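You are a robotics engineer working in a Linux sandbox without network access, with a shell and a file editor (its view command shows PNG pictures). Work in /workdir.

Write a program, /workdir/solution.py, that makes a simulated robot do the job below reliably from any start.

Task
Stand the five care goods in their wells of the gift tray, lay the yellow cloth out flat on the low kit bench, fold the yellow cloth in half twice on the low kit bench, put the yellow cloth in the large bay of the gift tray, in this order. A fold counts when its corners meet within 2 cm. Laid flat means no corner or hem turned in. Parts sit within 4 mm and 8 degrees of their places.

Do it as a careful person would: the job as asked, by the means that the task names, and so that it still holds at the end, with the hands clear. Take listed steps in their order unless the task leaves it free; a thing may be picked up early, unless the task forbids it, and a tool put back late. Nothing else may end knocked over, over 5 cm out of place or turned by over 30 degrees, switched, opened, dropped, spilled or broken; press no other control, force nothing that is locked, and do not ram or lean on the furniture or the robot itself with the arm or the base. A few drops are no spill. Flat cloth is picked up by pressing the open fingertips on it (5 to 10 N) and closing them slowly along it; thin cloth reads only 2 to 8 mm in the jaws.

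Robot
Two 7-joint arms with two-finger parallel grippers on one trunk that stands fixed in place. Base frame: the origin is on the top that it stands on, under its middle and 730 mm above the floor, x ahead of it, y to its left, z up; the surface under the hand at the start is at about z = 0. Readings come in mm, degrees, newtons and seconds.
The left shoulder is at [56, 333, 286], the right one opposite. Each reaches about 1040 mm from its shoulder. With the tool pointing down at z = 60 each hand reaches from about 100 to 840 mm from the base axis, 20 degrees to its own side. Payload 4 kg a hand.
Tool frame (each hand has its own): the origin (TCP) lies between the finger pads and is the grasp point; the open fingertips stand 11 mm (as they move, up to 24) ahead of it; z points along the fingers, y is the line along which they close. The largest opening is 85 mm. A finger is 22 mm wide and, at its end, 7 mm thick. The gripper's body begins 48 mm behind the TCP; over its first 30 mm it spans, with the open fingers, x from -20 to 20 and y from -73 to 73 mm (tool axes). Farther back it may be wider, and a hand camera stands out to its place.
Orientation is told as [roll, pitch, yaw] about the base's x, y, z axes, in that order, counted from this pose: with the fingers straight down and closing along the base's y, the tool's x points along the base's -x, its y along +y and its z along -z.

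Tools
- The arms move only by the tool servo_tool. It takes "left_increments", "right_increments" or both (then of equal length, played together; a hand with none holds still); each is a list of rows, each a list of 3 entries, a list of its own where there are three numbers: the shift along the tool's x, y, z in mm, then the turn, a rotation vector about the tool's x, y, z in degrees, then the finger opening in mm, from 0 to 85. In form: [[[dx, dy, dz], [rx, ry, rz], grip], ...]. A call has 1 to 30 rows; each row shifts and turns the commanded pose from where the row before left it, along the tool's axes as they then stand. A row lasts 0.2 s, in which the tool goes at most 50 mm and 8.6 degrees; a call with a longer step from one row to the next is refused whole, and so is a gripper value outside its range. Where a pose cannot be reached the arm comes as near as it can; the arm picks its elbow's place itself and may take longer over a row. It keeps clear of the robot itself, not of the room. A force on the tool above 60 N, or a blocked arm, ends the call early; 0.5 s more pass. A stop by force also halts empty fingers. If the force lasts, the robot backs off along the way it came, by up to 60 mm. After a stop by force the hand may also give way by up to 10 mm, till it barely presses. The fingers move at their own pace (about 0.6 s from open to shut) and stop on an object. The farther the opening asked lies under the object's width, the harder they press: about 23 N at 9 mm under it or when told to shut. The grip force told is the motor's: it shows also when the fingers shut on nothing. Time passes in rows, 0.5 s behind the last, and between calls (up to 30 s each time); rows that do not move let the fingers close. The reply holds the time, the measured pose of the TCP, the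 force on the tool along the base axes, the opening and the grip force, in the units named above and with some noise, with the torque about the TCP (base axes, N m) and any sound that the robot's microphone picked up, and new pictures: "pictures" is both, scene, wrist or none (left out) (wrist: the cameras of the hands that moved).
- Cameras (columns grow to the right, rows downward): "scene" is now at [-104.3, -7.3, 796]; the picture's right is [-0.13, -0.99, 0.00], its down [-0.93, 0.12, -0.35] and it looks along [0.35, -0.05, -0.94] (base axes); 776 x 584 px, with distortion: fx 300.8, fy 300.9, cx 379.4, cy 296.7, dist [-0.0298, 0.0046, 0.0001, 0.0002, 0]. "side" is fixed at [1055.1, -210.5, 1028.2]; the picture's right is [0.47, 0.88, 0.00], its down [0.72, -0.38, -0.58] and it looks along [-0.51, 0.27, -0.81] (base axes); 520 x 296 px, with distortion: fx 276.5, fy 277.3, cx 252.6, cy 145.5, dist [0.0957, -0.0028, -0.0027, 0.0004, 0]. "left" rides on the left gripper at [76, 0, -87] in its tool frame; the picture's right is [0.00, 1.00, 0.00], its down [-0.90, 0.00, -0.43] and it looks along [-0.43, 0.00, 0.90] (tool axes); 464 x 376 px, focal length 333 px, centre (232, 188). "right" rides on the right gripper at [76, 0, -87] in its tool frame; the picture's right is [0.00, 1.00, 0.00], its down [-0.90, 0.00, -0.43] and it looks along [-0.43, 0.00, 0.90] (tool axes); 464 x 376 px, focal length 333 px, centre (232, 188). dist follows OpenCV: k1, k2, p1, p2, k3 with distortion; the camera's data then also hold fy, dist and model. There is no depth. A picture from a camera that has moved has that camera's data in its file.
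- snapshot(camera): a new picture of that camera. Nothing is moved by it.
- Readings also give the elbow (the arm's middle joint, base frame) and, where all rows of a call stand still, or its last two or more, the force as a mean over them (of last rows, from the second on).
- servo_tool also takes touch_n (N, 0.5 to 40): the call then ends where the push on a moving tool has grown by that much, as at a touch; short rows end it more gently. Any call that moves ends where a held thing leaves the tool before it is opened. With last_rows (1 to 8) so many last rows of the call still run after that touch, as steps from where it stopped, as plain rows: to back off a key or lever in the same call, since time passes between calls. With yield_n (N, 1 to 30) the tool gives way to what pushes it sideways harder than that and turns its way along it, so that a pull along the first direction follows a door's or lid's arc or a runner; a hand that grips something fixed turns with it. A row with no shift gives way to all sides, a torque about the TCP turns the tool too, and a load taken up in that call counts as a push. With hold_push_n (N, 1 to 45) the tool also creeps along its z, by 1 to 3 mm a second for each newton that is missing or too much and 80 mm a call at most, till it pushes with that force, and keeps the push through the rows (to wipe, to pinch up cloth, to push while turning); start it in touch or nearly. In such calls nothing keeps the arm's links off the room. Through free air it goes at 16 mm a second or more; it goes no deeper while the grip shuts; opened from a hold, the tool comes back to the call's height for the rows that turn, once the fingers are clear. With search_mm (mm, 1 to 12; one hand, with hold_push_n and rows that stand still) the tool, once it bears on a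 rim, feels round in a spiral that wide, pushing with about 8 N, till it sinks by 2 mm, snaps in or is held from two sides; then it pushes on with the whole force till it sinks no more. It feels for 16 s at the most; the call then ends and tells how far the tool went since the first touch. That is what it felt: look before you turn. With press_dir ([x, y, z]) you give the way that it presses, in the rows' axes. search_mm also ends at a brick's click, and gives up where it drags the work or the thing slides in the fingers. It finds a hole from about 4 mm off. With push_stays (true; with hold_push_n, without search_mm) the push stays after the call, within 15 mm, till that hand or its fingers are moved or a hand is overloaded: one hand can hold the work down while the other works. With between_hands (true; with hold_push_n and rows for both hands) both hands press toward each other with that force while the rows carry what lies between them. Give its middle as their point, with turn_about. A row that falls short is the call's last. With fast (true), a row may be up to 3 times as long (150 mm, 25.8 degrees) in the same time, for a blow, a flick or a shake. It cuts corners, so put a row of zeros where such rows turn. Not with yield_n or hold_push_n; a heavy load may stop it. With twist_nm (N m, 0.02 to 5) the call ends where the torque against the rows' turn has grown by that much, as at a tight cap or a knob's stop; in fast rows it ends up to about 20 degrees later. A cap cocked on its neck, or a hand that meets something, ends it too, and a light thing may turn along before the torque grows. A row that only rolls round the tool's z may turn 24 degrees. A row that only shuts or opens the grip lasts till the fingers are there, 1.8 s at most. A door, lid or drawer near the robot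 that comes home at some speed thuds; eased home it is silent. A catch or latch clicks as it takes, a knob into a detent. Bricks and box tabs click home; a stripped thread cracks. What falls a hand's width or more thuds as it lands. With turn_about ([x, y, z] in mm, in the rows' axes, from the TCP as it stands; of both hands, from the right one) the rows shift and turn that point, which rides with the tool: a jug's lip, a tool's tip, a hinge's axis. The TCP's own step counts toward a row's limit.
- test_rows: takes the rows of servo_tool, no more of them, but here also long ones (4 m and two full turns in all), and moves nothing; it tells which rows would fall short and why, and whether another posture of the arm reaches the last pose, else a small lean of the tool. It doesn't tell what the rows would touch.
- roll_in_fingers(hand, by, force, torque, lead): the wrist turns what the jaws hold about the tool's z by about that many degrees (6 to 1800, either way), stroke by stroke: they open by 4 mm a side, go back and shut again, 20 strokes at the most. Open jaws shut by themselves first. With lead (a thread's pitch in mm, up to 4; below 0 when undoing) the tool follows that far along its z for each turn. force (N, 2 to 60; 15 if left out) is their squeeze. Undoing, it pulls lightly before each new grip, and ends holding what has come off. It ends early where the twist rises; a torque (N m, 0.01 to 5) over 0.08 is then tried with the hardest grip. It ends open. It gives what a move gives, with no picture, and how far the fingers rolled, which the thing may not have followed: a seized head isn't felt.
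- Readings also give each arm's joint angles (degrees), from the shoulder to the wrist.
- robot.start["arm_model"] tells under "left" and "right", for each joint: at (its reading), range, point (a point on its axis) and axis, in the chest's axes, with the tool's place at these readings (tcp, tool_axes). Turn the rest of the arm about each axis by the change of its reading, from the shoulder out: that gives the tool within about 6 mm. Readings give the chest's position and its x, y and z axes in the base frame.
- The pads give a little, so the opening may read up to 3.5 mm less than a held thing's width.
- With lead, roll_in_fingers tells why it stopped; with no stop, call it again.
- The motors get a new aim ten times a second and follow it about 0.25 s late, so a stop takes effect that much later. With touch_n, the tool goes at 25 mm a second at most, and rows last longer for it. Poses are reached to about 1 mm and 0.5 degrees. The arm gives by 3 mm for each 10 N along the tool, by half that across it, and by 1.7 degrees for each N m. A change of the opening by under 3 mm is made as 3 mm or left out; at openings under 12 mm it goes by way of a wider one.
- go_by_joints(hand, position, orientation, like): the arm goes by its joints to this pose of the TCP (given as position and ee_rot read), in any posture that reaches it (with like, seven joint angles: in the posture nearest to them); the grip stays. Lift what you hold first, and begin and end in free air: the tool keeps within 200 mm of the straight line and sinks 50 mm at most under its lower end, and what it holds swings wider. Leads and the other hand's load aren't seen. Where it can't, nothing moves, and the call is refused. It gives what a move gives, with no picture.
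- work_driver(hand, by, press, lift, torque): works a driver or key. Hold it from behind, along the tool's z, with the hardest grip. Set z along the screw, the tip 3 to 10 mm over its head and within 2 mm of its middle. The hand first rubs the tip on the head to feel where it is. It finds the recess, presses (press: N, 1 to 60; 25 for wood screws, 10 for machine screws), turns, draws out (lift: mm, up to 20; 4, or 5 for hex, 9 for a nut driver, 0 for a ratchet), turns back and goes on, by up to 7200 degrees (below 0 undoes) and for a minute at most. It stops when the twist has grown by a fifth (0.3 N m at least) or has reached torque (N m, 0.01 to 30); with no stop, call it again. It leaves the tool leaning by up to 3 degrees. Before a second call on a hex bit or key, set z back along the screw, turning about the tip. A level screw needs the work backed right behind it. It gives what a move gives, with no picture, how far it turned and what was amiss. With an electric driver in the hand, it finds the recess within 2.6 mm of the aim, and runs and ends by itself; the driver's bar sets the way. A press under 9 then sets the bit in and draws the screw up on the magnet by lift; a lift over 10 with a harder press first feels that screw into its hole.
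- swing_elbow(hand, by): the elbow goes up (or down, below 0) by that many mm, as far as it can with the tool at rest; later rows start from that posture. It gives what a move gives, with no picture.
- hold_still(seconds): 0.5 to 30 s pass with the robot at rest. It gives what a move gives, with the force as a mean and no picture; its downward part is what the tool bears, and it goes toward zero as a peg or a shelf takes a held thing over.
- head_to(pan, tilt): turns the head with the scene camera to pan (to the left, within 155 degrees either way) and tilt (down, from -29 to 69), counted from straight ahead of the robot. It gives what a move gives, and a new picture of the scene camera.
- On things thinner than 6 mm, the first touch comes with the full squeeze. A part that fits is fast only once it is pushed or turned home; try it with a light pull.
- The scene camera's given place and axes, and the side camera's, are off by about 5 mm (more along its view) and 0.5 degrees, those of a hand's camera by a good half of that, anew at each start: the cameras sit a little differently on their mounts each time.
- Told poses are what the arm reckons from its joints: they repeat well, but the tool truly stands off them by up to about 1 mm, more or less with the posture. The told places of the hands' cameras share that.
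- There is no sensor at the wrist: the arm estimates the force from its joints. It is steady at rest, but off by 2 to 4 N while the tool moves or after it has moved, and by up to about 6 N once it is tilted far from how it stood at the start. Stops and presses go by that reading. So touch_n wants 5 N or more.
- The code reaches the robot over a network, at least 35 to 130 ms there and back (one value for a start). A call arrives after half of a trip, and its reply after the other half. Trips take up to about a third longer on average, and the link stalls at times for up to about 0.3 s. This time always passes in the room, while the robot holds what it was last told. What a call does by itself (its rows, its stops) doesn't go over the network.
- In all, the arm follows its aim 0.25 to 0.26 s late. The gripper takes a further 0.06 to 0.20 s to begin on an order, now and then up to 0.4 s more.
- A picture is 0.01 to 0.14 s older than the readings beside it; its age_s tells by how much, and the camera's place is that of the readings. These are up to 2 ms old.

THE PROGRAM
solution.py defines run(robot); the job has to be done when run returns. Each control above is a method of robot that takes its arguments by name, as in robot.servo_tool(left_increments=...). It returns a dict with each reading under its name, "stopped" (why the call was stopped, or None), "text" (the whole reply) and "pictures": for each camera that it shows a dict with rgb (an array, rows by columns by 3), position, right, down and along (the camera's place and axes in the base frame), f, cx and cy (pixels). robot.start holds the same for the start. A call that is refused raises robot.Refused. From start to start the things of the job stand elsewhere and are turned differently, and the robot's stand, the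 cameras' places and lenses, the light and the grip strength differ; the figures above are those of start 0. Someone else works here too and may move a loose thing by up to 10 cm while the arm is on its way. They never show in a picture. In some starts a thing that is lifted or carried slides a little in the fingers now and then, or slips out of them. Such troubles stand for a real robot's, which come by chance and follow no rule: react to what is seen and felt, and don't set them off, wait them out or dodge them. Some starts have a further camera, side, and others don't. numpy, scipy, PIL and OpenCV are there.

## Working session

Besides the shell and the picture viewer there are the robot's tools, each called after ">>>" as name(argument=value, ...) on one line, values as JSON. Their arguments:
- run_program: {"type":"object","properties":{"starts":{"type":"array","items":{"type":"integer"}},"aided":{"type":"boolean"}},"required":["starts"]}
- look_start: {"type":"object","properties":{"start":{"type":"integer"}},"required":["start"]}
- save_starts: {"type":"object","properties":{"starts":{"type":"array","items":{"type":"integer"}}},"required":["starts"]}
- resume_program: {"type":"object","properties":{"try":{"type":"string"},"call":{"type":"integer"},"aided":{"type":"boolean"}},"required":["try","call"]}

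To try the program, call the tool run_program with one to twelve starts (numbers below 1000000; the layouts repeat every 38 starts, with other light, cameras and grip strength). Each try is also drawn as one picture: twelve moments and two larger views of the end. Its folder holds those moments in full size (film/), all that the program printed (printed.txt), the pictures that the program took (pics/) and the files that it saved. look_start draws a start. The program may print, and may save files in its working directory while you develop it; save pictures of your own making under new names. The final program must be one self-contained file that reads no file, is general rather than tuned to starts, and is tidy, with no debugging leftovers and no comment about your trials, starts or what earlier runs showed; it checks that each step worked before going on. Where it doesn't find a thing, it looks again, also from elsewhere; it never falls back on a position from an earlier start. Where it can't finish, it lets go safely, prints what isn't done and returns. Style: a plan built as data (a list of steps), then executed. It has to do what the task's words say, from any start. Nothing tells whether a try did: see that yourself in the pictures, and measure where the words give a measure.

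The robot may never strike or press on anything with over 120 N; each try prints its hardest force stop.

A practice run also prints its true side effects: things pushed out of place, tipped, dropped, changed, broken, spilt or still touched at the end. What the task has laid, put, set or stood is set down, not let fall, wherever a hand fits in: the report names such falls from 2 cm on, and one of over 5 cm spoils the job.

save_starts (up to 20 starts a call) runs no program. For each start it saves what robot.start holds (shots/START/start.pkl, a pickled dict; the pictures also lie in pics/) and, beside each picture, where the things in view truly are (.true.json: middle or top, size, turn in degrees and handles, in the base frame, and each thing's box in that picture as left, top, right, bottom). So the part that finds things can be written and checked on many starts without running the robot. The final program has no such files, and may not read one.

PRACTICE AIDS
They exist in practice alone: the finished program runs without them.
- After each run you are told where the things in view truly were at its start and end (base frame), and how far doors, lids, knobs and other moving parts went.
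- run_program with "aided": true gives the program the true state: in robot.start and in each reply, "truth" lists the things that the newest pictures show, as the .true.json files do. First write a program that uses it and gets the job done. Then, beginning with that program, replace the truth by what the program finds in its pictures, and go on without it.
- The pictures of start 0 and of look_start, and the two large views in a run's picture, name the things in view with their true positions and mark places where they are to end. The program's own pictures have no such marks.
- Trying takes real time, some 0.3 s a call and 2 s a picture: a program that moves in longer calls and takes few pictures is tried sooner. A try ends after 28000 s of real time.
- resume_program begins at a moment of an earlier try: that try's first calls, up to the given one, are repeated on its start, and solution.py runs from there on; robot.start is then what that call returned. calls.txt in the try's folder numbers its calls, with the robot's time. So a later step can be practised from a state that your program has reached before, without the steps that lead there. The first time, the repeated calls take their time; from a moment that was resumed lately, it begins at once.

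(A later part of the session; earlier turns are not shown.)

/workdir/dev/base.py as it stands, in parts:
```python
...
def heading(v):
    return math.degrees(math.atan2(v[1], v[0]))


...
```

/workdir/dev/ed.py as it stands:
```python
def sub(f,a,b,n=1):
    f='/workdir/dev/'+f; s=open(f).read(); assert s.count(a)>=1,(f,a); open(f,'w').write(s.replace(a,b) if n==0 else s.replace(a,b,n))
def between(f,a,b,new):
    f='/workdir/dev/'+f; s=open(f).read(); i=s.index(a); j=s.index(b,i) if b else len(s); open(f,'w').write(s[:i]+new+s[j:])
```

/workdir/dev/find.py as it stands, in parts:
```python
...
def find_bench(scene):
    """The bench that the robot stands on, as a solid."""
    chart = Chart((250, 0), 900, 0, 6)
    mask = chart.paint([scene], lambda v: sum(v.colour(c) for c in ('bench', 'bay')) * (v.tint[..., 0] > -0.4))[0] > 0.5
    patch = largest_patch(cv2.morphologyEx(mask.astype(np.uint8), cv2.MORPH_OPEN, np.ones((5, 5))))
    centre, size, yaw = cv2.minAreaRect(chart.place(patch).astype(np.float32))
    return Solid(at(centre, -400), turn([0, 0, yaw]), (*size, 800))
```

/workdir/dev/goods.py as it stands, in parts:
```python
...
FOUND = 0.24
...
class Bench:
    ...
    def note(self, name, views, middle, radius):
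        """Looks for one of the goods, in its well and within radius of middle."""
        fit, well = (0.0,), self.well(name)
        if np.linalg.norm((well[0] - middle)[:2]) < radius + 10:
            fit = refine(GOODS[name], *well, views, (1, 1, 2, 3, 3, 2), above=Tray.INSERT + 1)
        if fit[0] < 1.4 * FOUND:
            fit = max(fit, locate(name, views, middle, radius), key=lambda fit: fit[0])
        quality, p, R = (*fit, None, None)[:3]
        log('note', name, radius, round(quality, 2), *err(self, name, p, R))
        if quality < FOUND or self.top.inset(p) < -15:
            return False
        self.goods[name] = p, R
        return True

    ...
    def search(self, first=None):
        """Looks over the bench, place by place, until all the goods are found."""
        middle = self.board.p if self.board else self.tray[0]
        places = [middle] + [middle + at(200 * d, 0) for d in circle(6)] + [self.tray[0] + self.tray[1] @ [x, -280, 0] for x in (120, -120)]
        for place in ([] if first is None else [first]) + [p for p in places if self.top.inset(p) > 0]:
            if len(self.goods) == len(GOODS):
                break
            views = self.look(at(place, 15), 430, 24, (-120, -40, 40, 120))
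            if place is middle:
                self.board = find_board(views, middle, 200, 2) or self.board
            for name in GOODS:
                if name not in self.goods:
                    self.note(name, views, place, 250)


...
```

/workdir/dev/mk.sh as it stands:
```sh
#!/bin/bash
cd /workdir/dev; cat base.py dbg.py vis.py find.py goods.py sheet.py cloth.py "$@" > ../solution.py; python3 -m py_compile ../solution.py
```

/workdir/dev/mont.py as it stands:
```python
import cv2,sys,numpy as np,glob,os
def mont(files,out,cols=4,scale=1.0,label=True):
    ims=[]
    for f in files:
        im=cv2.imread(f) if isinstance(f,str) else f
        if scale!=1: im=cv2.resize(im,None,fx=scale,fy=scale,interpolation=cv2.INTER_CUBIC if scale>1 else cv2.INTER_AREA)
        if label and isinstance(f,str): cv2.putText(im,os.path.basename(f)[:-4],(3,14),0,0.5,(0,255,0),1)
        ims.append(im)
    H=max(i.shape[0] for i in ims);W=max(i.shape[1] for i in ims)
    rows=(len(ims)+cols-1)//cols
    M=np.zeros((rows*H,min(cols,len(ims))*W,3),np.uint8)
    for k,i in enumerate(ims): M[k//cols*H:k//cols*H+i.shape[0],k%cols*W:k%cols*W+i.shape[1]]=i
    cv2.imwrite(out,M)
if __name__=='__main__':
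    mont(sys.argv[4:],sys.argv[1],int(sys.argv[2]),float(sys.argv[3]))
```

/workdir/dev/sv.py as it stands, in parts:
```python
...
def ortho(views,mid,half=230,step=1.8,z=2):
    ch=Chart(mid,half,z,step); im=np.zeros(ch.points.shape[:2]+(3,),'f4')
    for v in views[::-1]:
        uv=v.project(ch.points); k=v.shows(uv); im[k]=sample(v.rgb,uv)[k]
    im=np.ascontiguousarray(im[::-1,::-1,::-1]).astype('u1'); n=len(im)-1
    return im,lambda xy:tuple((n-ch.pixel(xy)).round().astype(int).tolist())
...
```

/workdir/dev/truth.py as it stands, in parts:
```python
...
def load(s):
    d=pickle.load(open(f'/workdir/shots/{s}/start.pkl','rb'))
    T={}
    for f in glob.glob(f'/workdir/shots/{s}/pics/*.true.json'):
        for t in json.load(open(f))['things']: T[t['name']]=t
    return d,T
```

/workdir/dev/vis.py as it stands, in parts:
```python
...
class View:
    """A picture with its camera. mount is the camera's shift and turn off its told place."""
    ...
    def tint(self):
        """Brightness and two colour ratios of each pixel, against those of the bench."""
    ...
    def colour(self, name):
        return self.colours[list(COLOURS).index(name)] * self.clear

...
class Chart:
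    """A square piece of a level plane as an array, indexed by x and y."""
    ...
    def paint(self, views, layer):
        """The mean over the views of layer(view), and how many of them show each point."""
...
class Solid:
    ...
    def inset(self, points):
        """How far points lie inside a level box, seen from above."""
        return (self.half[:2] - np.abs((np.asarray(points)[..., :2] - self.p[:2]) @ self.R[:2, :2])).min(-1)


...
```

View /workdir/runs/040_start111/film.png

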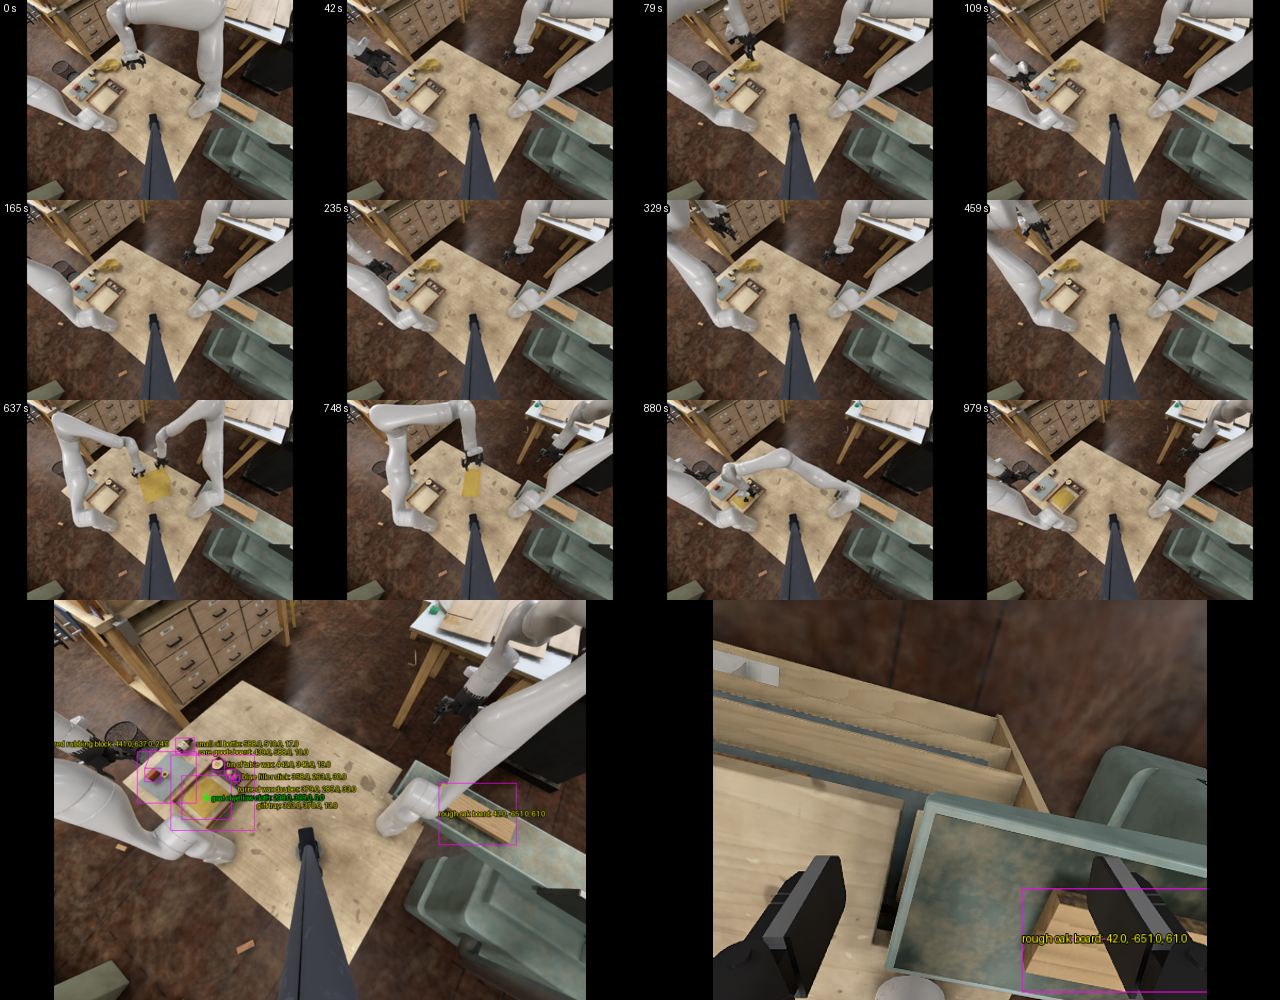

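```bash
cd /workdir/dev; sed -n 100,149p find.py; grep -n "class Solid" -A26 vis.py; ls ../shots | wc -l; ls ../shots | tr '\n' ' '; cat truth.py; ls ../runs/040_start111/pics | head -5
```

```text
def locate(name, views, middle, radius):
    """The best fit of one of the goods within radius of middle, as (quality, place, orientation)."""
    shape = GOODS[name]
    guesses = [pose for place in likely_places(name, views, middle, radius, 4) for pose in search_pose(shape, place, views)]
    if not guesses:
        return 0.0, None, None
    match = colour_match(shape, *map(np.array, zip(*guesses)), views)
    fits = [refine(shape, p, R, views) for (p, R), m in zip(guesses, match) if m >= 0.5 * match.max()]
    best = max(fits, key=lambda fit: fit[0])
    best = refine(shape, *best[1:], views)
    return settle_upright(shape, best if shape.round else settle_block(best, views), views)


def find_tray(views, bench, middle, half, step):
    """The tray's rough pose, from the pattern of its red rim and dark insert, as (likeness, place, orientation)."""
    chart = Chart(middle, half + 200, 22, step)
    image, shown = chart.paint(views, lambda v: np.clip(v.tint[..., 1] - 0.25 * v.tint[..., 0], -0.05, 0.3))
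    image = np.where((shown > 0) & (bench.inset(chart.points) > 20), image, 0.02).astype(np.float32)
    grid, margin = Chart((0, 0), 200, 0, step).points[..., :2], int(200 / step)
    best = (-1,)
    for yaw in range(0, 360, 3):
        x, y = np.abs(grid @ way(yaw)), grid @ way(yaw + 90)
        out = np.maximum(x - Tray.HALF[0], np.abs(y) - Tray.HALF[1])
        pattern = np.maximum(np.exp(-((out + 4) / 6) ** 2), 0.7 * (out < 0) * (y < Tray.SPLIT))
        pattern = (out < 16) * (pattern - pattern[out < 16].mean())
        match = cv2.matchTemplate(image, (pattern / np.abs(pattern).sum()).astype(np.float32), cv2.TM_CCORR)
        if match.max() > best[0]:
            i, j = np.unravel_index(match.argmax(), match.shape)
            best = match.max(), at(chart.points[i + margin, j + margin], 0), turn([0, 0, yaw])
    return best


def find_board(views, middle, half, step):
    """The board as a solid, or None."""
    chart = Chart(middle, half, 9, step)
    mask = chart.paint(views, lambda v: v.colour('board'))[0] > 0.35
    patch = largest_patch(cv2.morphologyEx(mask.astype(np.uint8), cv2.MORPH_OPEN, np.ones((3, 3))))
    if patch is None or cv2.contourArea(patch) * step ** 2 < 5000:
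        return None
    centre, size, yaw = cv2.minAreaRect(chart.place(patch).astype(np.float32))
    return Solid(at(centre, 4.5), turn([0, 0, yaw]), (size[0] + step, size[1] + step, 9))


def find_bench(scene):
    """The bench that the robot stands on, as a solid."""
    chart = Chart((250, 0), 900, 0, 6)
    mask = chart.paint([scene], lambda v: sum(v.colour(c) for c in ('bench', 'bay')) * (v.tint[..., 0] > -0.4))[0] > 0.5
    patch = largest_patch(cv2.morphologyEx(mask.astype(np.uint8), cv2.MORPH_OPEN, np.ones((5, 5))))
    centre, size, yaw = cv2.minAreaRect(chart.place(patch).astype(np.float32))
    return Solid(at(centre, -400), turn([0, 0, yaw]), (*size, 800))
226:class Solid:
227-    """A box or an upright cylinder in its own frame, to keep clear of."""
228-
229-    def __init__(self, p, R, size, round=False):
230-        self.p, self.R, self.half, self.round = np.asarray(p, float), R, np.array(size) / 2, round
231-
232-    def distance(self, points):
233-        q = np.abs((points - self.p) @ self.R)
234-        if self.round:
235-            q[..., 0], q[..., 1] = np.hypot(q[..., 0], q[..., 1]), 0
236-        q -= self.half
237-        return np.linalg.norm(np.maximum(q, 0), axis=-1) + np.minimum(q.max(-1), 0)
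238-
239-    def inset(self, points):
240-        """How far points lie inside a level box, seen from above."""
241-        return (self.half[:2] - np.abs((np.asarray(points)[..., :2] - self.p[:2]) @ self.R[:2, :2])).min(-1)
242-
243-
244-class Heap:
245-    """The crumpled cloth, to keep clear of."""
246-
247-    def __init__(self, chart, mask):
248-        mask = mask.astype(np.uint8)
249-        self.chart = chart
250-        self.outside = chart.step * (cv2.distanceTransform(1 - mask, cv2.DIST_L2, 3) - cv2.distanceTransform(mask, cv2.DIST_L2, 3))
251-        self.p = chart.points[mask > 0].mean(0)
252-        self.half = np.ptp(chart.points[mask > 0], axis=0) / 2 + 30
38
0 1 10 11 12 13 14 15 16 17 18 19 2 20 21 22 23 24 25 26 27 28 29 3 30 31 32 33 34 35 36 37 4 5 6 7 8 9 import pickle,json,glob
def load(s):
    d=pickle.load(open(f'/workdir/shots/{s}/start.pkl','rb'))
    T={}
    for f in glob.glob(f'/workdir/shots/{s}/pics/*.true.json'):
        for t in json.load(open(f))['things']: T[t['name']]=t
    return d,T
000_left.json
000_left.png
000_right.json
000_right.png
000_scene.json
```

```bash
cd /workdir/dev; cat ../runs/040_start111/pics/000_scene.json | head -c 900; echo; grep -n "class View" -A75 vis.py; grep -n "COLOURS" -B1 -A16 vis.py | head -50
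```

```text
{"position": [-103.5, -9.1, 796.6], "right": [-0.1586, -0.9873, 0.0], "down": [-0.9202, 0.1478, -0.3624], "along": [0.3578, -0.0575, -0.932], "f": 294.0, "cx": 379.4, "cy": 296.7, "fy": 294.1, "dist": [-0.0298, 0.0046, 0.0001, 0.0002, 0], "model": "radial", "age_s": 0.043}
26:class View:
27-    """A picture with its camera. mount is the camera's shift and turn off its told place."""
28-
29-    def __init__(self, picture, mount=None, tool=None):
30-        self.rgb = np.asarray(picture['rgb'], np.float32)
31-        self.focal = np.array([picture['f'], picture.get('fy', picture['f'])])
32-        self.centre = np.array([picture['cx'], picture['cy']])
33-        self.dist = picture.get('dist', [0, 0])
34-        self.told = (np.array(picture['position'], float),
35-                     Rotation.from_matrix([picture['right'], picture['down'], picture['along']]).as_matrix())
36-        self.remount(np.zeros(6) if mount is None else mount)
37-        self.clear = np.zeros(self.rgb.shape[:2], np.uint8)
38-        self.clear[2:-2, 2:-2] = 1
39-        self.fingers = self.finger_mask(*tool) if tool else 0 * self.clear
40-        self.clear[self.fingers > 0] = 0
41-        self.tone = np.sqrt(cv2.GaussianBlur(self.rgb, (0, 0), 0.7) / self.rgb.mean((0, 1)) + 0.05)
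42-
43-    def remount(self, mount):
44-        eye, axes = self.told
45-        self.eye, self.axes = eye + mount[:3] @ axes, turn(mount[3:]).T @ axes
46-
47-    def finger_mask(self, p, R, width):
48-        tip, mask = tip_length(width), 0 * self.clear
49-        for side in (1, -1):
50-            rings = ((tip + 1.5, 12.5, -1.5, 9), (tip - 38, 13, -1.5, 13), (tip - 62, 16, -4, 26))
51-            points = [[x * half, side * (width / 2 + y), z] for z, half, *ys in rings for y in ys for x in (1, -1)]
52-            uv = self.project(p + np.array(points) @ R.T)
53-            cv2.fillConvexPoly(mask, cv2.convexHull(uv.round().astype(np.int32)), 1)
54-        return mask
55-
56-    @functools.cached_property
57-    def tint(self):
58-        """Brightness and two colour ratios of each pixel, against those of the bench."""
59-        level = cv2.GaussianBlur(self.rgb, (0, 0), 0.9)
60-        c = np.log(level + 4) + 0.22 * (level / 255) ** 4
61-        tint = np.dstack([c[..., 1], c[..., 0] - c[..., 1], c[..., 1] - c[..., 2]])
62-        seen, grey = tint[self.clear > 0], tint[cv2.erode(self.fingers, np.ones((17, 17))) > 0]
63-        bench = np.array([np.percentile(seen[:, 0], 75), 0.175, 0.255])
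64-        if len(grey) > 500:
65-            bench[1:] = np.median(grey[grey[:, 0] <= np.median(grey[:, 0]), 1:], 0) + [0.07, 0.155]
66-        seen = seen[seen[:, 0] > np.percentile(seen[:, 0], 95) - 0.6]
67-        ticks = np.linspace(-0.6, 0.6, 121)
68-        counts = np.histogram2d(*(seen[:, 1:] - bench[1:]).T, bins=121, range=[[-0.605, 0.605]] * 2)[0] / len(seen)
69-        grid = np.stack(np.meshgrid(ticks, ticks, indexing='ij'), -1)
70-        usual = sum(np.exp(-0.5 * (((grid - COLOURS[c][0][1:]) / COLOURS[c][1][1:]) ** 2).sum(-1)) * share
71-                    for c, share in (('bench', 1), ('bay', 0.3), ('board', 0.6), ('cloth', 0.15), ('rim', 0.1)))
72-        fit = cv2.filter2D(counts, -1, np.log(1 + 30 * usual), borderType=cv2.BORDER_CONSTANT) - (grid ** 2).sum(-1) / 0.2 ** 2
73-        bench[1:] += grid[np.unravel_index(fit.argmax(), fit.shape)]
74-        alike = seen[np.linalg.norm(seen[:, 1:] - bench[1:], axis=1) < 0.04]
75-        if len(alike) > 0.04 * self.clear.size:
76-            bench = np.median(alike, 0)
77-        return tint - bench.astype(np.float32)
78-
79-    @functools.cached_property
80-    def colours(self):
81-        """The chance of each of the known colours at each pixel."""
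82-        odds = [np.float32(share / np.prod(spread)) * (1 + (((self.tint - np.float32(mean)) / np.float32(spread)) ** 2).sum(-1) / 8) ** -5.5
83-                for mean, spread, share in COLOURS.values()]
84-        return np.array(odds) / sum(odds)
85-
86-    def colour(self, name):
87-        return self.colours[list(COLOURS).index(name)] * self.clear
88-
89-    def project(self, points):
90-        q = (points - self.eye) @ self.axes.T
91-        xy = q[..., :2] / np.maximum(q[..., 2:], 1.0)
92-        if self.dist[0]:
93-            r2 = np.minimum((xy ** 2).sum(-1, keepdims=True), 4.0)
94-            xy = xy * (1 + self.dist[0] * r2 + self.dist[1] * r2 ** 2)
95-        return self.centre + self.focal * xy
96-
97-    def shows(self, uv):
98-        return sample(self.clear, uv) > 0
99-
100-    def ground(self, uv, z):
101-        """Where the rays through these pixels of a hand camera meet the height z."""
5-# Colours against the bench's: log brightness, log red/green, log green/blue; their spreads; how common they are.
6:COLOURS = {
7-    'red': ((-0.78, 0.58, 0.01), (0.35, 0.12, 0.07), 1), 'blue': ((-0.78, -0.47, -0.52), (0.35, 0.11, 0.09), 1),
8-    'wax': ((-0.24, 0.165, 0.205), (0.24, 0.04, 0.06), 1), 'beech': ((0.03, 0.078, 0.035), (0.25, 0.027, 0.032), 1),
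9-    'felt': ((-0.12, -0.09, -0.135), (0.32, 0.025, 0.03), 0.3), 'glass': ((-1.18, 0.345, 0.22), (0.25, 0.12, 0.13), 1),
10-    'paper': ((0.11, -0.097, -0.115), (0.25, 0.025, 0.03), 1), 'black': ((-1.18, -0.117, -0.195), (0.35, 0.04, 0.05), 1),
11-    'label': ((0.27, 0.01, 0.33), (0.18, 0.04, 0.08), 1), 'metal': ((-0.33, -0.135, -0.17), (0.48, 0.045, 0.05), 0.5),
12-    'cloth': ((-0.16, 0.065, 0.5), (0.3, 0.04, 0.1), 6), 'rim': ((-0.37, 0.277, 0.14), (0.25, 0.045, 0.055), 3),
13-    'bench': ((-0.05, 0.0, 0.0), (0.27, 0.02, 0.03), 25), 'bay': ((0.16, -0.031, -0.01), (0.2, 0.02, 0.03), 6),
14-    'board': ((-0.16, -0.213, -0.203), (0.25, 0.027, 0.03), 10), 'insert': ((-0.83, 0.09, -0.055), (0.25, 0.04, 0.05), 2),
15-    'floor': ((-1.03, 0.145, 0.055), (0.3, 0.06, 0.07), 10), 'other': ((-0.5, 0.05, 0.05), (0.8, 0.3, 0.3), 4)}
16-
17-
18-def sample(image, uv):
19-    flat = np.asarray(uv, np.float32).reshape(-1, 2)
20-    count = len(flat)
21-    flat = np.concatenate([flat, np.zeros((-count % 1024 or 1024, 2), np.float32)]).reshape(-1, 1024, 2)
22-    values = cv2.remap(image, flat, None, cv2.INTER_LINEAR)
--
69-        grid = np.stack(np.meshgrid(ticks, ticks, indexing='ij'), -1)
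70:        usual = sum(np.exp(-0.5 * (((grid - COLOURS[c][0][1:]) / COLOURS[c][1][1:]) ** 2).sum(-1)) * share
71-                    for c, share in (('bench', 1), ('bay', 0.3), ('board', 0.6), ('cloth', 0.15), ('rim', 0.1)))
72-        fit = cv2.filter2D(counts, -1, np.log(1 + 30 * usual), borderType=cv2.BORDER_CONSTANT) - (grid ** 2).sum(-1) / 0.2 ** 2
73-        bench[1:] += grid[np.unravel_index(fit.argmax(), fit.shape)]
74-        alike = seen[np.linalg.norm(seen[:, 1:] - bench[1:], axis=1) < 0.04]
75-        if len(alike) > 0.04 * self.clear.size:
76-            bench = np.median(alike, 0)
77-        return tint - bench.astype(np.float32)
78-
79-    @functools.cached_property
80-    def colours(self):
81-        """The chance of each of the known colours at each pixel."""
82-        odds = [np.float32(share / np.prod(spread)) * (1 + (((self.tint - np.float32(mean)) / np.float32(spread)) ** 2).sum(-1) / 8) ** -5.5
83:                for mean, spread, share in COLOURS.values()]
84-        return np.array(odds) / sum(odds)
85-
86-    def colour(self, name):
87:        return self.colours[list(COLOURS).index(name)] * self.clear
88-
89-    def project(self, points):
90-        q = (points - self.eye) @ self.axes.T
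91-        xy = q[..., :2] / np.maximum(q[..., 2:], 1.0)
92-        if self.dist[0]:
93-            r2 = np.minimum((xy ** 2).sum(-1, keepdims=True), 4.0)
94-            xy = xy * (1 + self.dist[0] * r2 + self.dist[1] * r2 ** 2)
95-        return self.centre + self.focal * xy
96-
97-    def shows(self, uv):
98-        return sample(self.clear, uv) > 0
99-
```

```bash
cd /workdir/dev; export OMP_NUM_THREADS=1; cat > t60.py <<'EOF'
from sv import *
import json
def pic(f):
    d=json.load(open(f+'.json')); d['rgb']=cv2.imread(f+'.png')[...,::-1]; return d
if __name__=='__main__':
    fs=[f'/workdir/shots/{s}/pics/000_scene' for s in range(38)]+sorted(f[:-4] for f in glob.glob('/workdir/runs/0[2-4]*_start*/pics/000_scene.png') if int(f.split('start')[1].split('/')[0])>37)
    seen=set()
    for f in fs:
        k=f.split('/')[3].split('start')[-1]
        if k in seen: continue
        seen.add(k); b=find_bench(View(pic(f))); print(k,b.p[:2].round(),(2*b.half[:2]).round(),round(heading(b.R[:,0])),end=' | ')
EOF
python3 t60.py; grep -h "bench" -A12 ../shots/0/pics/000_scene.true.json | head -30
```

```text
0 [314.  91.] [1205.  802.] 45 | 1 [303.  85.] [1205.  803.] 45 | 2 [305.  95.] [1208.  799.] 45 | 3 [296.  94.] [1184.  789.] 45 | 4 [307.  91.] [1208.  805.] 45 | 5 [308.  97.] [1205.  793.] 45 | 6 [265.  57.] [1196.  798.] 45 | 7 [310.  96.] [1205.  798.] 45 | 8 [313.  97.] [1224.  809.] 44 | 9 [295.  94.] [1190.  792.] 45 | 10 [303.  99.] [1193.  790.] 45 | 11 [303.  82.] [1207.  803.] 44 | 12 [311.  91.] [1201.  798.] 45 | 13 [325.  90.] [1218.  810.] 45 | 14 [296.  76.] [1184.  798.] 45 | 15 [304. 102.] [1205.  798.] 45 | 16 [312.  91.] [1209.  806.] 45 | 17 [313.  93.] [1196.  798.] 45 | 18 [280.  58.] [1213.  811.] 45 | 19 [299. 100.] [1213.  802.] 45 | 20 [264.  70.]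 [1205.  793.] 45 | 21 [316. 102.] [1222.  806.] 45 | 22 [311.  83.] [1194.  808.] 44 | 23 [309.  88.] [1209.  806.] 45 | 24 [310.  99.] [1201.  793.] 45 | 25 [304.  97.] [1202.  796.] 45 | 26 [295.  87.] [1196.  798.] 45 | 27 [304.  99.] [1213.  808.] 45 | 28 [296.  85.] [1188.  793.] 45 | 29 [314.  94.] [1192.  798.] 45 | 30 [296.  88.] [1192.  798.] 45 | 31 [271.  63.] [1213.  806.] 45 | 32 [300.  91.] [1201.  798.] 45 | 33 [309.  97.] [1192.  791.] 45 | 34 [257.  55.] [1201.  798.] 45 | 35 [295.  84.] [1192.  793.] 45 | 36 [313.  97.] [1210.  799.] 44 | 37 [305.  85.] [1203.  803.] 44 | 38 [310.  81.] [1201.  802.] 45 | 42 [307.  87.] [1196.  798.] 45 | 43 [307.  93.] [1213.  806.] 45 | 45 [309.  96.] [1195.  788.] 44 | 52 [307.  84.] [1201.  802.] 45 | 55 [294.  96.] [1203.  803.] 45 | 60 [312.  99.] [1230.  813.] 44 | 63 [312.  94.] [1196.  793.] 45 | 65 [298.  96.] [1196.  798.] 45 | 68 [297.  92.] [1188.  785.] 45 | 74 [314. 100.] [1218.  806.] 45 | 75 [302. 103.] [1188.  785.] 45 | 100 [310.  90.] [1196.  798.] 45 | 107 [254.  62.] [1190.  794.] 46 | 111 [256.  36.] [1061.  798.] 45 | 77 [312.  96.] [1210.  802.] 44 | 78 [314.  97.] [1205.  802.] 45 | 81 [325. 102.] [1218.  810.] 45 | 85 [296.  88.] [1192.  797.] 44 | 86 [319.  88.] [1202.  803.] 44 | 89 [313.  93.] [1205.  798.] 45 | 91 [298.  91.] [1196.  798.] 44 | 94 [258.  46.] [1179.  793.] 45 | 96 [271.  42.] [1184.  793.] 45 | {"time_s": 0.0, "things": [{"name": "tin of table wax", "centre": [458.0, 497.0, 22.0], "size": [50.0, 50.0, 26.0], "yaw": 179.0, "tilt": 0, "foot_top_z": [9.0, 35.0], "box": [180, 223, 201, 241]}, {"name": "small oil bottle", "centre": [564.0, 493.0, 17.0], "size": [34.0, 34.0, 83.0], "yaw": -140.0, "tilt": 90, "foot_top_z": [-2.0, 36.0], "box": [181, 193, 209, 216]}, {"name": "turned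 wax dauber", "centre": [375.0, 619.0, 36.0], "size": [30.0, 30.0, 53.0], "yaw": 57.0, "tilt": 0, "foot_top_z": [9.0, 62.0], "box": [133, 251, 154, 268]}, {"name": "blue filler stick", "centre": [345.0, 651.0, 33.0], "size": [16.0, 16.0, 47.0], "yaw": -49.0, "tilt": 0, "foot_top_z": [9.0, 56.0], "box": [123, 265, 140, 276]}, {"name": "red rubbing block", "centre": [421.0, 690.0, 24.0], "size": [26.0, 50.0, 30.0], "yaw": -90.0, "tilt": 0, "foot_top_z": [9.0, 39.0], "box": [114, 240, 133, 260]}, {"name": "yellow cloth", "centre": [648.0, 372.0, 18.0], "corners": [[555.0, 298.0, 1.0], [665.0, 254.0, 24.0], [702.0, 472.0, 7.0], [683.0, 481.0, 10.0]], "top_z": 54.0, "own_corners": [[719.0, 419.0, 1.0], [616.0, 445.0, 1.0], [555.0, 298.0, 1.0], [738.0, 358.0, 5.0]], "lies_open": 0.29, "box": [203, 160, 272, 203]}, {"name": "low kit bench", "top": [304.0, 92.0, 0.0], "size": [1180.0, 780.0], "yaw": -135.0}, {"name": "large bay of the gift tray", "top": [297.0, 396.0, 6.0], "size": [194.0, 200.0], "yaw": -135.0}, {"name": "care goods board", "centre": [426.0, 592.0, 10.0], "size": [170.0, 200.0, 19.0], "yaw": -136.0, "tilt": 0, "foot_top_z": [0.0, 19.0], "box": [123, 211, 205, 288]}, {"name": "gift tray", "centre": [322.0, 371.0, 13.0], "size": [210.0, 286.0, 26.0], "yaw": -135.0, "tilt": 0, "foot_top_z": [0.0, 26.0], "box": [167, 214, 292, 327]}]}
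```

```bash
cd /workdir/dev; export OMP_NUM_THREADS=1; python3 - <<'EOF'
from ed import *
sub('find.py',"for c in ('bench', 'bay'))","for c in ('bench', 'bay', 'cloth'))")
sub('goods.py',"if quality < FOUND or self.top.inset(p) < -15:","if quality < FOUND or (self.top.inset(p) < -15 and quality < 1.7 * FOUND):")
sub('goods.py',"if self.top.inset(p) > 0]","if self.top.inset(p) > -60]")
EOF
./mk.sh main.py; python3 t60.py; echo; for s in 85 100 91 78 107; do echo "== $s"; sed -n '/STEP choose_place/,$p' ../runs/040_start$s/log.txt | grep "^SHEET\|misfit\|try\|STEP\|MISSED\|  up\|lack" | cut -c1-170 | sed 's/, /,/g' | head -70; done 2>&1 | head -150
```

```text
0 [314.  91.] [1205.  802.] 45 | 1 [303.  85.] [1205.  803.] 45 | 2 [305.  95.] [1208.  799.] 45 | 3 [296.  94.] [1184.  789.] 45 | 4 [307.  91.] [1208.  805.] 45 | 5 [308.  97.] [1205.  793.] 45 | 6 [265.  57.] [1196.  798.] 45 | 7 [310.  96.] [1205.  798.] 45 | 8 [313.  97.] [1224.  809.] 44 | 9 [295.  94.] [1190.  792.] 45 | 10 [303.  99.] [1193.  790.] 45 | 11 [303.  82.] [1207.  803.] 44 | 12 [311.  91.] [1201.  798.] 45 | 13 [325.  90.] [1218.  810.] 45 | 14 [296.  76.] [1184.  798.] 45 | 15 [304. 102.] [1205.  798.] 45 | 16 [312.  91.] [1209.  806.] 45 | 17 [313.  93.] [1196.  798.] 45 | 18 [280.  58.] [1213.  811.] 45 | 19 [299. 100.] [1213.  802.] 45 | 20 [264.  70.] [1205.  793.] 45 | 21 [316. 102.] [1222.  806.] 45 | 22 [311.  83.] [1194.  808.] 44 | 23 [309.  88.] [1209.  806.] 45 | 24 [310.  99.] [1201.  793.] 45 | 25 [304.  97.] [1202.  796.] 45 | 26 [295.  87.] [1196.  798.] 45 | 27 [304.  99.] [1213.  808.] 45 | 28 [296.  85.] [1188.  793.] 45 | 29 [314.  94.] [1192.  798.] 45 | 30 [296.  88.] [1192.  798.] 45 | 31 [271.  63.] [1213.  806.] 45 | 32 [300.  91.] [1201.  798.] 45 | 33 [309.  97.] [1192.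  791.] 45 | 34 [257.  55.] [1201.  798.] 45 | 35 [295.  84.] [1192.  793.] 45 | 36 [313.  97.] [1210.  799.] 44 | 37 [305.  85.] [1203.  803.] 44 | 38 [310.  81.] [1201.  802.] 45 | 42 [307.  87.] [1196.  798.] 45 | 43 [307.  93.] [1213.  806.] 45 | 45 [309.  96.] [1195.  788.] 44 | 52 [307.  84.] [1201.  802.] 45 | 55 [294.  96.] [1203.  803.] 45 | 60 [312.  99.] [1230.  813.] 44 | 63 [312.  94.] [1196.  793.] 45 | 65 [298.  96.] [1196.  798.] 45 | 68 [297.  92.] [1188.  785.] 45 | 74 [314. 100.] [1218.  806.] 45 | 75 [302. 103.] [1188.  785.] 45 | 100 [310.  90.] [1196.  798.] 45 | 107 [254.  62.] [1190.  794.] 46 | 111 [256.  36.] [1061.  798.] 45 | 77 [312.  96.] [1210.  802.] 44 | 78 [314.  97.] [1205.  802.] 45 | 81 [325. 102.] [1218.  810.] 45 | 85 [296.  88.] [1192.  797.] 44 | 86 [319.  88.] [1202.  803.] 44 | 89 [313.  93.] [1205.  798.] 45 | 91 [298.  91.] [1196.  798.] 44 | 94 [258.  46.] [1179.  793.] 45 | 96 [271.  42.] [1184.  793.] 45 | 
== 85
STEP choose_place True 253.5 88
SHEET 28 [675.4,322.2] ([[760,417,2],[637,401,1],[556,279,13],[743,306,1]],0.32)
 misfit [159.9,34.6,19.4] [23.0,24.8,25.4,43.4] 0
  try draw_out 12
SHEET 76 [394.9,-75.9] ([[553,-176,1],[462,101,1],[326,40,1],[277,-187,1]],0.79)
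 misfit [79.9,34.5,23.8] [29.9,22.7,1.3,1.1] 0
  try hang 178
  up t331/565 |r [482,-95,329] [0,0,-120] F[-1,0,1] w2.2 g30 |l [308,4,328] [0,0,60] F[0,0,1] w2.2 g25 
SHEET 94 [400.2,-32.7] ([[600,25,1],[353,170,1],[201,-84,1],[448,-221,12]],0.97)
 misfit [6.4,9.7,6.7] [3.0,4.5,8.8,4.0] 0
  lack 11.9
SHEET 97 [400.9,-31.4] ([[602,23,1],[352,175,1],[200,-82,1],[452,-228,9]],1.0)
 misfit [7.4,5.4,4.9] [1.8,2.9,5.6,3.4] 0
  lack 9.8
STEP lay_flat True 385.5 132
  up t405/727 |l [266,-12,196] [0,0,165] F[0,1,2] w2.2 g30 |r [523,-80,196] [0,0,165] F[1,0,-2] w2.2 g30 
SHEET 49 [396.1,-34.9] ([[231,-56,1],[234,-66,2],[521,-143,4],[515,-138,1]],0.52)
 misfit [5.2,4.3,3.4] [4.3,4.0,4.4,8.4]
STEP fold_once True 431.0 148
  up t484/1007 |r [395,-108,193] [0,-3,89] F[0,1,-1] w2.9 g6 |l [395,18,192] [0,-3,-91] F[0,-1,0] w1.4 g30 
SHEET 25 [403.6,-47.2] ([[323,-113,6],[340,-122,6],[338,-114,2],[330,-110,5]],0.27)
 misfit [14.3,10.2,7.1] [17.2,8.0,12.2,17.7]
STEP fold_again False 504.8 177
SHEET 25 [403.1,-47.5] ([[323,-113,6],[340,-122,6],[338,-114,2],[330,-110,5]],0.27)
 misfit [143.9,9.3,7.4] [17.1,7.8,11.4,17.2] 0
  try peel 16
  up t545/1186 |l [461,192,442] [0,0,75] F[-1,0,0] w3.6 g4 
SHEET 34 [370.9,-83.1] ([[353,-249,8],[368,-244,5],[471,-25,1],[462,-42,1]],0.37)
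 misfit [149.5,25.5,12.1] [28.0,12.7,17.9,17.7] 0
  try hang 50
  up t586/1322 |r [332,-106,332] [-2,0,136] F[4,3,-3] w3.6 g30 |l [454,14,331] [2,0,134] F[-3,-4,0] w2.9 g29 stopped in row 4 (right hand): the force on the t
SHEET 48 [448.1,-105.7] ([[400,-249,14],[449,-247,1],[598,-48,1],[380,-22,1]],0.52)
 misfit [123.4,32.0,24.6] [26.2,15.9,16.9,27.7] 0
  try hang 17
  up t635/1484 |r [464,-83,331] [-2,0,-119] F[-5,3,0] w2.2 g30 |l [322,0,332] [-2,0,61] F[7,-4,0] w2.5 g30 stopped in row 4 (left hand): the force on the tool
SHEET 84 [407.8,-20.9] ([[216,-69,1],[470,-197,1],[590,59,1],[385,102,15]],0.86)
 misfit [47.8,22.0,20.2] [8.1,6.2,7.6,21.5] 0
  try hang 102
  up t687/1632 |l [369,51,329] [0,0,15] F[1,-3,0] w2.2 g30 |r [421,-141,328] [0,0,-165] F[-1,4,-1] w2.2 g30 
SHEET 90 [366.2,-51.6] ([[197,60,1],[267,-225,1],[499,-154,1],[453,73,1]],0.93)
 misfit [19.1,32.7,21.9] [4.7,5.2,21.1,9.4] 0
  try iron 0
SHEET 82 [374.9,-41.5] ([[236,78,1],[267,-209,1],[491,-132,1],[464,88,1]],0.84)
 misfit [29.4,27.2,18.4] [6.8,6.5,19.0,9.7] 1
  try hang 160
  up t795/1871 |l [371,46,329] [0,0,15] F[0,-2,0] w2.5 g4 |r [419,-136,329] [0,0,-165] F[0,0,0] w2.5 g7 
SHEET 92 [373.6,-39.4] ([[196,56,1],[279,-219,1],[553,-123,1],[447,97,1]],0.95)
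 misfit [9.1,28.7,18.9] [7.5,7.1,8.0,8.2] 0
  try iron 0
SHEET 82 [382.2,-26.0] ([[230,81,1],[287,-199,1],[553,-92,1],[453,113,1]],0.85)
 misfit [33.5,22.1,14.0] [8.3,7.0,9.4,7.7] 1
  try hang 125
  up t890/2095 |r [307,-69,329] [0,0,105] F[4,1,0] w2.2 g13 |l [485,-21,329] [0,0,105] F[-4,-2,1] w2.2 g29 
SHEET 90 [399.9,-62.6] ([[232,41,1],[304,-238,1],[578,-154,1],[476,75,1]],0.93)
 misfit [11.7,29.6,20.4] [9.1,5.0,9.8,9.6] 2
  try iron 0
SHEET 75 [407.8,-44.6] ([[270,68,1],[315,-208,1],[562,-129,1],[486,84,1]],0.77)
 misfit [45.5,22.4,14.7] [11.4,6.7,13.6,9.3] 3
  try hang 133
  up t984/2324 |l [369,50,329] [0,0,15] F[1,-5,1] w2.5 g26 |r [421,-140,329] [0,0,-165] F[0,4,0] w2.2 g30 
SHEET 92 [377.0,-43.5] ([[200,60,1],[279,-222,1],[556,-136,1],[454,94,1]],0.95)
 misfit [8.0,28.7,20.0] [6.7,7.1,6.9,9.2] 0
  try iron 0
SHEET 79 [388.1,-21.6] ([[241,92,1],[290,-191,1],[554,-99,1],[466,114,1]],0.81)
 misfit [40.3,21.1,13.4] [6.8,7.8,12.3,9.6] 1
  try hang 87
  try hang 86
  up t1079/2537 |r [476,-92,328] [0,0,-120] F[-3,3,-1] w2.2 g30 |l [314,2,329] [0,0,60] F[4,-3,-1] w2.2 g30 
STEP lay_flat False 1094.4 389
SHEET 92 [412.7,-25.8] ([[213,-64,1],[452,-222,1],[612,27,1],[377,150,7]],0.94)
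== 100
STEP choose_place True 358.1 118
SHEET 28 [669.8,375.9] ([[699,459,1],[602,414,1],[599,297,3],[750,394,2]],0.31)
 misfit [178.9,36.3,20.7] [43.7,27.7,19.5,23.2] 0
  try draw_out 50
SHEET 37 [464.6,-85.4] ([[377,-179,3],[487,-154,1],[582,17,1],[361,-66,3]],0.41)
 misfit [171.7,38.0,16.9] [23.8,5.9,5.0,15.0] 0
  try draw_out 64
SHEET 24 [426.8,-106.4] ([[527,-97,3],[432,-38,1],[355,-233,1],[423,-159,2]],0.28)
 misfit [188.8,24.4,19.6] [41.4,4.2,8.7,35.8] 1
  try hang 55
  try hang 19
  up t456/862 |r [301,-99,329] [0,0,120] F[0,2,0] w2.1 g23 |l [488,10,329] [0,0,120] F[-1,1,-1] w2.3 g23 
SHEET 40 [411.4,-139.6] ([[550,-135,1],[401,-7,1],[286,-254,22],[398,-114,1]],0.44)
 misfit [185.8,11.1,21.6] [22.1,20.5,39.2,2.5] 0
  try hang 58
  try hang 22
  up t518/1055 |l [368,51,329] [0,0,-165] F[0,-3,-2] w2.1 g40 |r [420,-141,330] [0,0,-165] F[0,3,0] w2.1 g40 
SHEET 95 [382.4,-58.0] ([[493,112,5],[209,49,1],[275,-232,1],[534,-157,19]],0.97)
 misfit [8.1,20.1,14.4] [5.9,8.0,3.2,5.4] 0
  try iron 0
SHEET 85 [385.5,-58.3] ([[497,98,6],[218,40,1],[297,-233,1],[544,-165,19]],0.88)
 misfit [26.2,8.7,8.4] [6.3,6.9,2.5,6.6] 1
  try hang 151
  up t612/1311 |r [474,-90,329] [0,0,-120] F[-5,3,0] w2.7 g5 |l [315,2,329] [0,0,60] F[3,-2,-1] w2.7 g10 
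SHEET 95 [410.5,-29.4] ([[608,29,3],[354,170,1],[218,-88,1],[463,-219,19]],0.97)
 misfit [5.5,8.5,5.7] [5.2,2.0,4.0,4.2] 0
  lack 16.0
SHEET 95 [413.3,-30.7] ([[615,30,3],[356,164,1],[211,-90,1],[468,-215,19]],0.97)
 misfit [2.7,5.9,3.8] [3.3,2.3,4.3,4.9] 1
  lack 17.9
SHEET 97 [413.7,-31.7] ([[612,29,2],[354,169,1],[215,-91,1],[470,-222,19]],1.0)
 misfit [5.4,7.2,4.5] [3.5,2.2,3.9,4.3] 0
  lack 7.8
  try iron 0
SHEET 97 [414.9,-34.8] ([[613,25,2],[357,165,1],[216,-92,1],[472,-231,16]],0.99)
 misfit [5.2,2.5,2.0] [3.6,2.4,4.3,4.6] 1
  lack 8.1
STEP lay_flat True 739.4 251
  up t759/1616 |l [266,-11,195] [0,0,165] F[-2,1,-1] w1.7 g40 |r [524,-80,197] [0,0,165] F[-1,2,-1] w2.1 g40 
SHEET 49 [397.3,-34.0] ([[519,-140,5],[235,-63,1],[235,-64,1],[517,-139,19]],0.51)
 misfit [2.8,12.7,8.2] [4.7,4.5,7.8,11.3]
STEP fold_once True 787.2 267
  MISSED t829/1878 |r [383,-92,33] [0,-3,74] F[-2,-1,0] w2.3 g40 |l [414,31,43] [0,-3,-105] F[0,1,-1] w3.6 g5 
SHEET 47 [399.1,-33.5] ([[516,-143,5],[241,-65,1],[241,-67,1],[511,-137,19]],0.5)
SHEET 48 [400.0,-33.6] ([[521,-143,5],[239,-64,1],[239,-66,1],[517,-136,20]],0.51)
 misfit [4.4,12.6,7.1] [5.9,3.6,1.6,10.7]
STEP fold_again retry
STEP fold_once True
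  up t922/2182 |r [396,-106,194] [0,-3,90] F[-2,2,1] w3.1 g40 |l [395,17,193] [0,-3,-90] F[-1,1,0] w4.0 g4 
SHEET 24 [402.5,-52.0] ([[330,-122,2],[327,-121,3],[328,-123,6],[340,-123,1]],0.27)
 misfit [2.6,6.6,5.3] [8.0,12.1,13.8,14.7]
STEP fold_again True 945.2 332
  up t977/2350 |l [212,309,269] [-38,0,-45] F[-2,0,-2] w4.4 g6 
SHEET 24 [299.8,398.0] ([[294,298,7],[292,297,12],[301,295,11],[284,312,7]],0.26)
 misfit [4.7,7.7,4.5] [13.5,7.6,10.2,10.0]
SHEET 24 [300.3,398.8] ([[294,298,7],[293,298,10],[302,296,10],[284,312,7]],0.26)
 misfit [4.4,7.7,5.1] [13.0,6.4,10.0,9.7]
STEP pack True 1039.4 359
STEP check_wells True 1048.2 361
== 91
STEP choose_place True 263.1 88
SHEET 29 [629.5,387.5] ([[649,495,1],[559,439,1],[562,308,1],[724,398,1]],0.32)
 misfit [161.2,20.1,24.1] [45.8,34.8,18.0,44.1] 0
  try draw_out 31
SHEET 63 [386.0,-41.1] ([[313,-209,3],[545,-35,2],[385,137,1],[278,-108,1]],0.67)
 misfit [97.7,17.6,14.3] [30.0,13.8,1.4,2.4] 0
  try hang 171
  try hang 160
  up t340/562 |r [325,-115,328] [0,0,135] F[0,0,-1] w2.8 g7 |l [467,26,329] [0,0,135] F[-1,-1,1] w2.0 g10 
SHEET 79 [414.5,-72.4] ([[401,-266,1],[604,-50,1],[356,113,1],[284,-147,8]],0.82)
 misfit [62.9,11.2,9.9] [19.9,14.6,4.7,1.7] 0
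  try hang 177
  up t393/706 |r [481,-95,329] [0,0,-120] F[-1,1,0] w2.5 g9 |l [309,5,329] [0,0,60] F[1,-1,0] w2.0 g24 
SHEET 95 [409.2,-37.7] ([[467,-233,1],[601,28,1],[347,160,1],[227,-84,12]],0.98)
 misfit [6.6,15.7,12.1] [17.9,5.1,6.1,5.2] 0
  try iron 0
SHEET 94 [402.2,-39.9] ([[467,-232,1],[592,28,1],[349,158,1],[216,-95,17]],0.97)
 misfit [7.4,7.7,6.4] [5.0,5.1,5.3,6.4] 1
```

```bash
cd /workdir/dev; export OMP_NUM_THREADS=1; cat > t61.py <<'EOF'
from t60 import *
ims=[]
for f in ('/workdir/runs/040_start111/pics/000_scene','/workdir/shots/35/pics/000_scene'):
    v=View(pic(f)); chart = Chart((250, 0), 900, 0, 4)
    m=chart.paint([v], lambda v: sum(v.colour(c) for c in ('bench', 'bay','cloth')) * (v.tint[..., 0] > -0.4))[0]
    ims+= [ortho([v],(250,0),900,4,0)[0], cv2.cvtColor((m[::-1,::-1]*255).astype('u1'),8)]
cv2.imwrite('a.png',np.vstack([np.hstack(ims[:2]),np.hstack(ims[2:])]))
EOF
python3 t61.py;  for s in 91 78 107; do echo "== $s"; sed -n '/STEP choose_place/,$p' ../runs/040_start$s/log.txt | grep "^SHEET\|misfit\|try\|STEP\|MISSED\|  up\|lack" | cut -c1-170 | sed 's/, /,/g' | tail -21; done 2>&1
```

```text
== 91
 misfit [7.4,7.7,6.4] [5.0,5.1,5.3,6.4] 1
  lack 11.0
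SHEET 97 [402.5,-38.7] ([[467,-233,1],[597,31,1],[343,159,1],[211,-97,18]],1.0)
 misfit [9.0,5.9,5.7] [3.6,4.5,3.8,5.6] 0
  lack 8.1
STEP lay_flat True 494.2 167
  up t514/977 |l [265,-11,195] [0,0,165] F[2,2,0] w2.0 g24 |r [525,-78,196] [0,0,164] F[0,0,-2] w2.0 g24 
SHEET 49 [396.1,-34.1] ([[520,-140,1],[514,-141,1],[237,-63,1],[243,-60,22]],0.51)
 misfit [2.5,7.7,5.5] [6.1,5.5,7.9,6.7]
STEP fold_once True 538.7 183
  up t592/1239 |r [395,-108,193] [0,-3,90] F[0,1,0] w2.8 g24 |l [394,19,192] [0,-3,-91] F[0,0,2] w4.0 g6 
SHEET 25 [402.2,-49.1] ([[335,-121,1],[331,-115,2],[327,-120,3],[333,-114,22]],0.27)
 misfit [2.1,4.7,3.5] [7.5,10.6,11.3,8.6]
STEP fold_again True 614.0 212
  up t642/1399 |l [212,309,270] [-38,0,-45] F[0,0,2] w2.8 g24 
SHEET 24 [298.9,400.6] ([[303,299,7],[296,301,8],[294,298,11],[292,306,25]],0.26)
 misfit [4.9,3.8,2.4] [4.6,6.9,9.7,8.7]
SHEET 24 [298.8,401.4] ([[303,300,7],[296,302,8],[294,299,10],[293,306,25]],0.27)
 misfit [4.3,4.4,3.0] [4.8,7.0,8.7,8.5]
STEP pack True 697.3 238
STEP check_wells True 706.0 240
== 78
  up t476/1000 |l [267,-11,198] [0,0,165] F[0,2,0] w1.9 g24 |r [524,-80,195] [0,0,-15] F[-2,0,0] w1.9 g25 
SHEET 48 [397.9,-33.8] ([[238,-63,1],[243,-69,3],[520,-136,11],[524,-136,1]],0.51)
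 misfit [4.1,4.7,2.0] [5.3,5.5,6.9,4.6]
STEP fold_once True 502.3 166
  MISSED t539/1175 |r [383,-92,32] [0,-3,75] F[0,-1,-1] w10.5 g22 |l [415,29,43] [0,-3,-105] F[2,1,-1] w2.5 g24 
SHEET 48 [400.3,-31.6] ([[244,-67,2],[255,-77,2],[525,-127,12],[527,-130,1]],0.5)
SHEET 48 [401.6,-31.7] ([[243,-68,1],[250,-76,2],[530,-126,11],[531,-131,1]],0.51)
 misfit [4.4,5.1,2.3] [5.5,6.2,3.6,3.0]
STEP fold_again retry
STEP fold_once True
  up t627/1504 |r [395,-106,193] [0,-3,89] F[0,2,-1] w2.8 g25 |l [395,17,193] [0,-3,-90] F[0,-1,0] w4.3 g2 
SHEET 25 [402.1,-52.0] ([[326,-119,4],[334,-124,5],[345,-125,1],[327,-117,2]],0.27)
 misfit [6.3,7.0,3.3] [11.0,7.6,11.7,11.3]
STEP fold_again True 648.8 232
  up t681/1690 |l [214,312,269] [-38,0,-45] F[-1,0,0] w2.8 g25 
SHEET 25 [300.4,399.6] ([[292,297,10],[299,301,11],[298,303,7],[291,298,9]],0.27)
 misfit [4.7,4.3,2.0] [4.3,7.6,7.4,7.6]
SHEET 25 [300.4,400.2] ([[292,298,9],[299,302,10],[298,302,7],[291,298,8]],0.26)
 misfit [5.0,4.7,2.0] [3.9,8.3,7.0,7.3]
STEP pack True 736.0 258
STEP check_wells True 744.8 260
== 107
  up t515/957 |l [266,-12,196] [0,0,165] F[0,1,-2] w2.3 g7 |r [525,-80,196] [0,0,-15] F[-2,-2,1] w2.0 g39 
SHEET 49 [399.7,-35.6] ([[238,-65,1],[239,-66,2],[524,-145,2],[522,-139,1]],0.52)
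 misfit [3.3,4.4,2.8] [5.1,6.6,6.3,7.6]
STEP fold_once True 541.6 180
  MISSED t578/1137 |r [386,-93,33] [0,-3,75] F[0,-2,-1] w2.3 g39 |l [416,28,43] [0,-3,-105] F[0,1,0] w1.7 g39 
SHEET 47 [401.0,-32.8] ([[244,-67,1],[246,-67,3],[525,-136,2],[524,-134,1]],0.5)
SHEET 49 [402.0,-32.2] ([[242,-66,1],[243,-66,3],[529,-137,2],[528,-135,1]],0.51)
 misfit [3.4,4.4,2.6] [5.7,6.7,2.5,3.9]
STEP fold_again retry
STEP fold_once True
  up t668/1404 |r [395,-106,192] [0,-3,89] F[-1,2,0] w2.6 g40 |l [394,15,192] [0,-3,-91] F[0,1,0] w2.0 g38 
SHEET 25 [403.0,-50.0] ([[327,-119,2],[330,-119,6],[344,-122,1],[327,-113,2]],0.27)
 misfit [5.2,5.0,3.6] [8.3,12.8,13.1,11.8]
STEP fold_again True 688.7 246
  up t720/1591 |l [179,274,270] [-38,0,-45] F[1,1,0] w2.3 g39 
SHEET 24 [266.8,363.9] ([[261,260,9],[257,266,15],[266,264,7],[258,263,9]],0.26)
 misfit [2.7,3.0,1.7] [8.3,8.9,10.5,9.0]
SHEET 24 [266.5,364.6] ([[262,260,9],[257,266,14],[267,264,7],[258,263,9]],0.26)
 misfit [2.8,2.8,2.0] [7.8,8.2,9.9,8.3]
STEP pack True 785.6 273
STEP check_wells True 802.5 276
```

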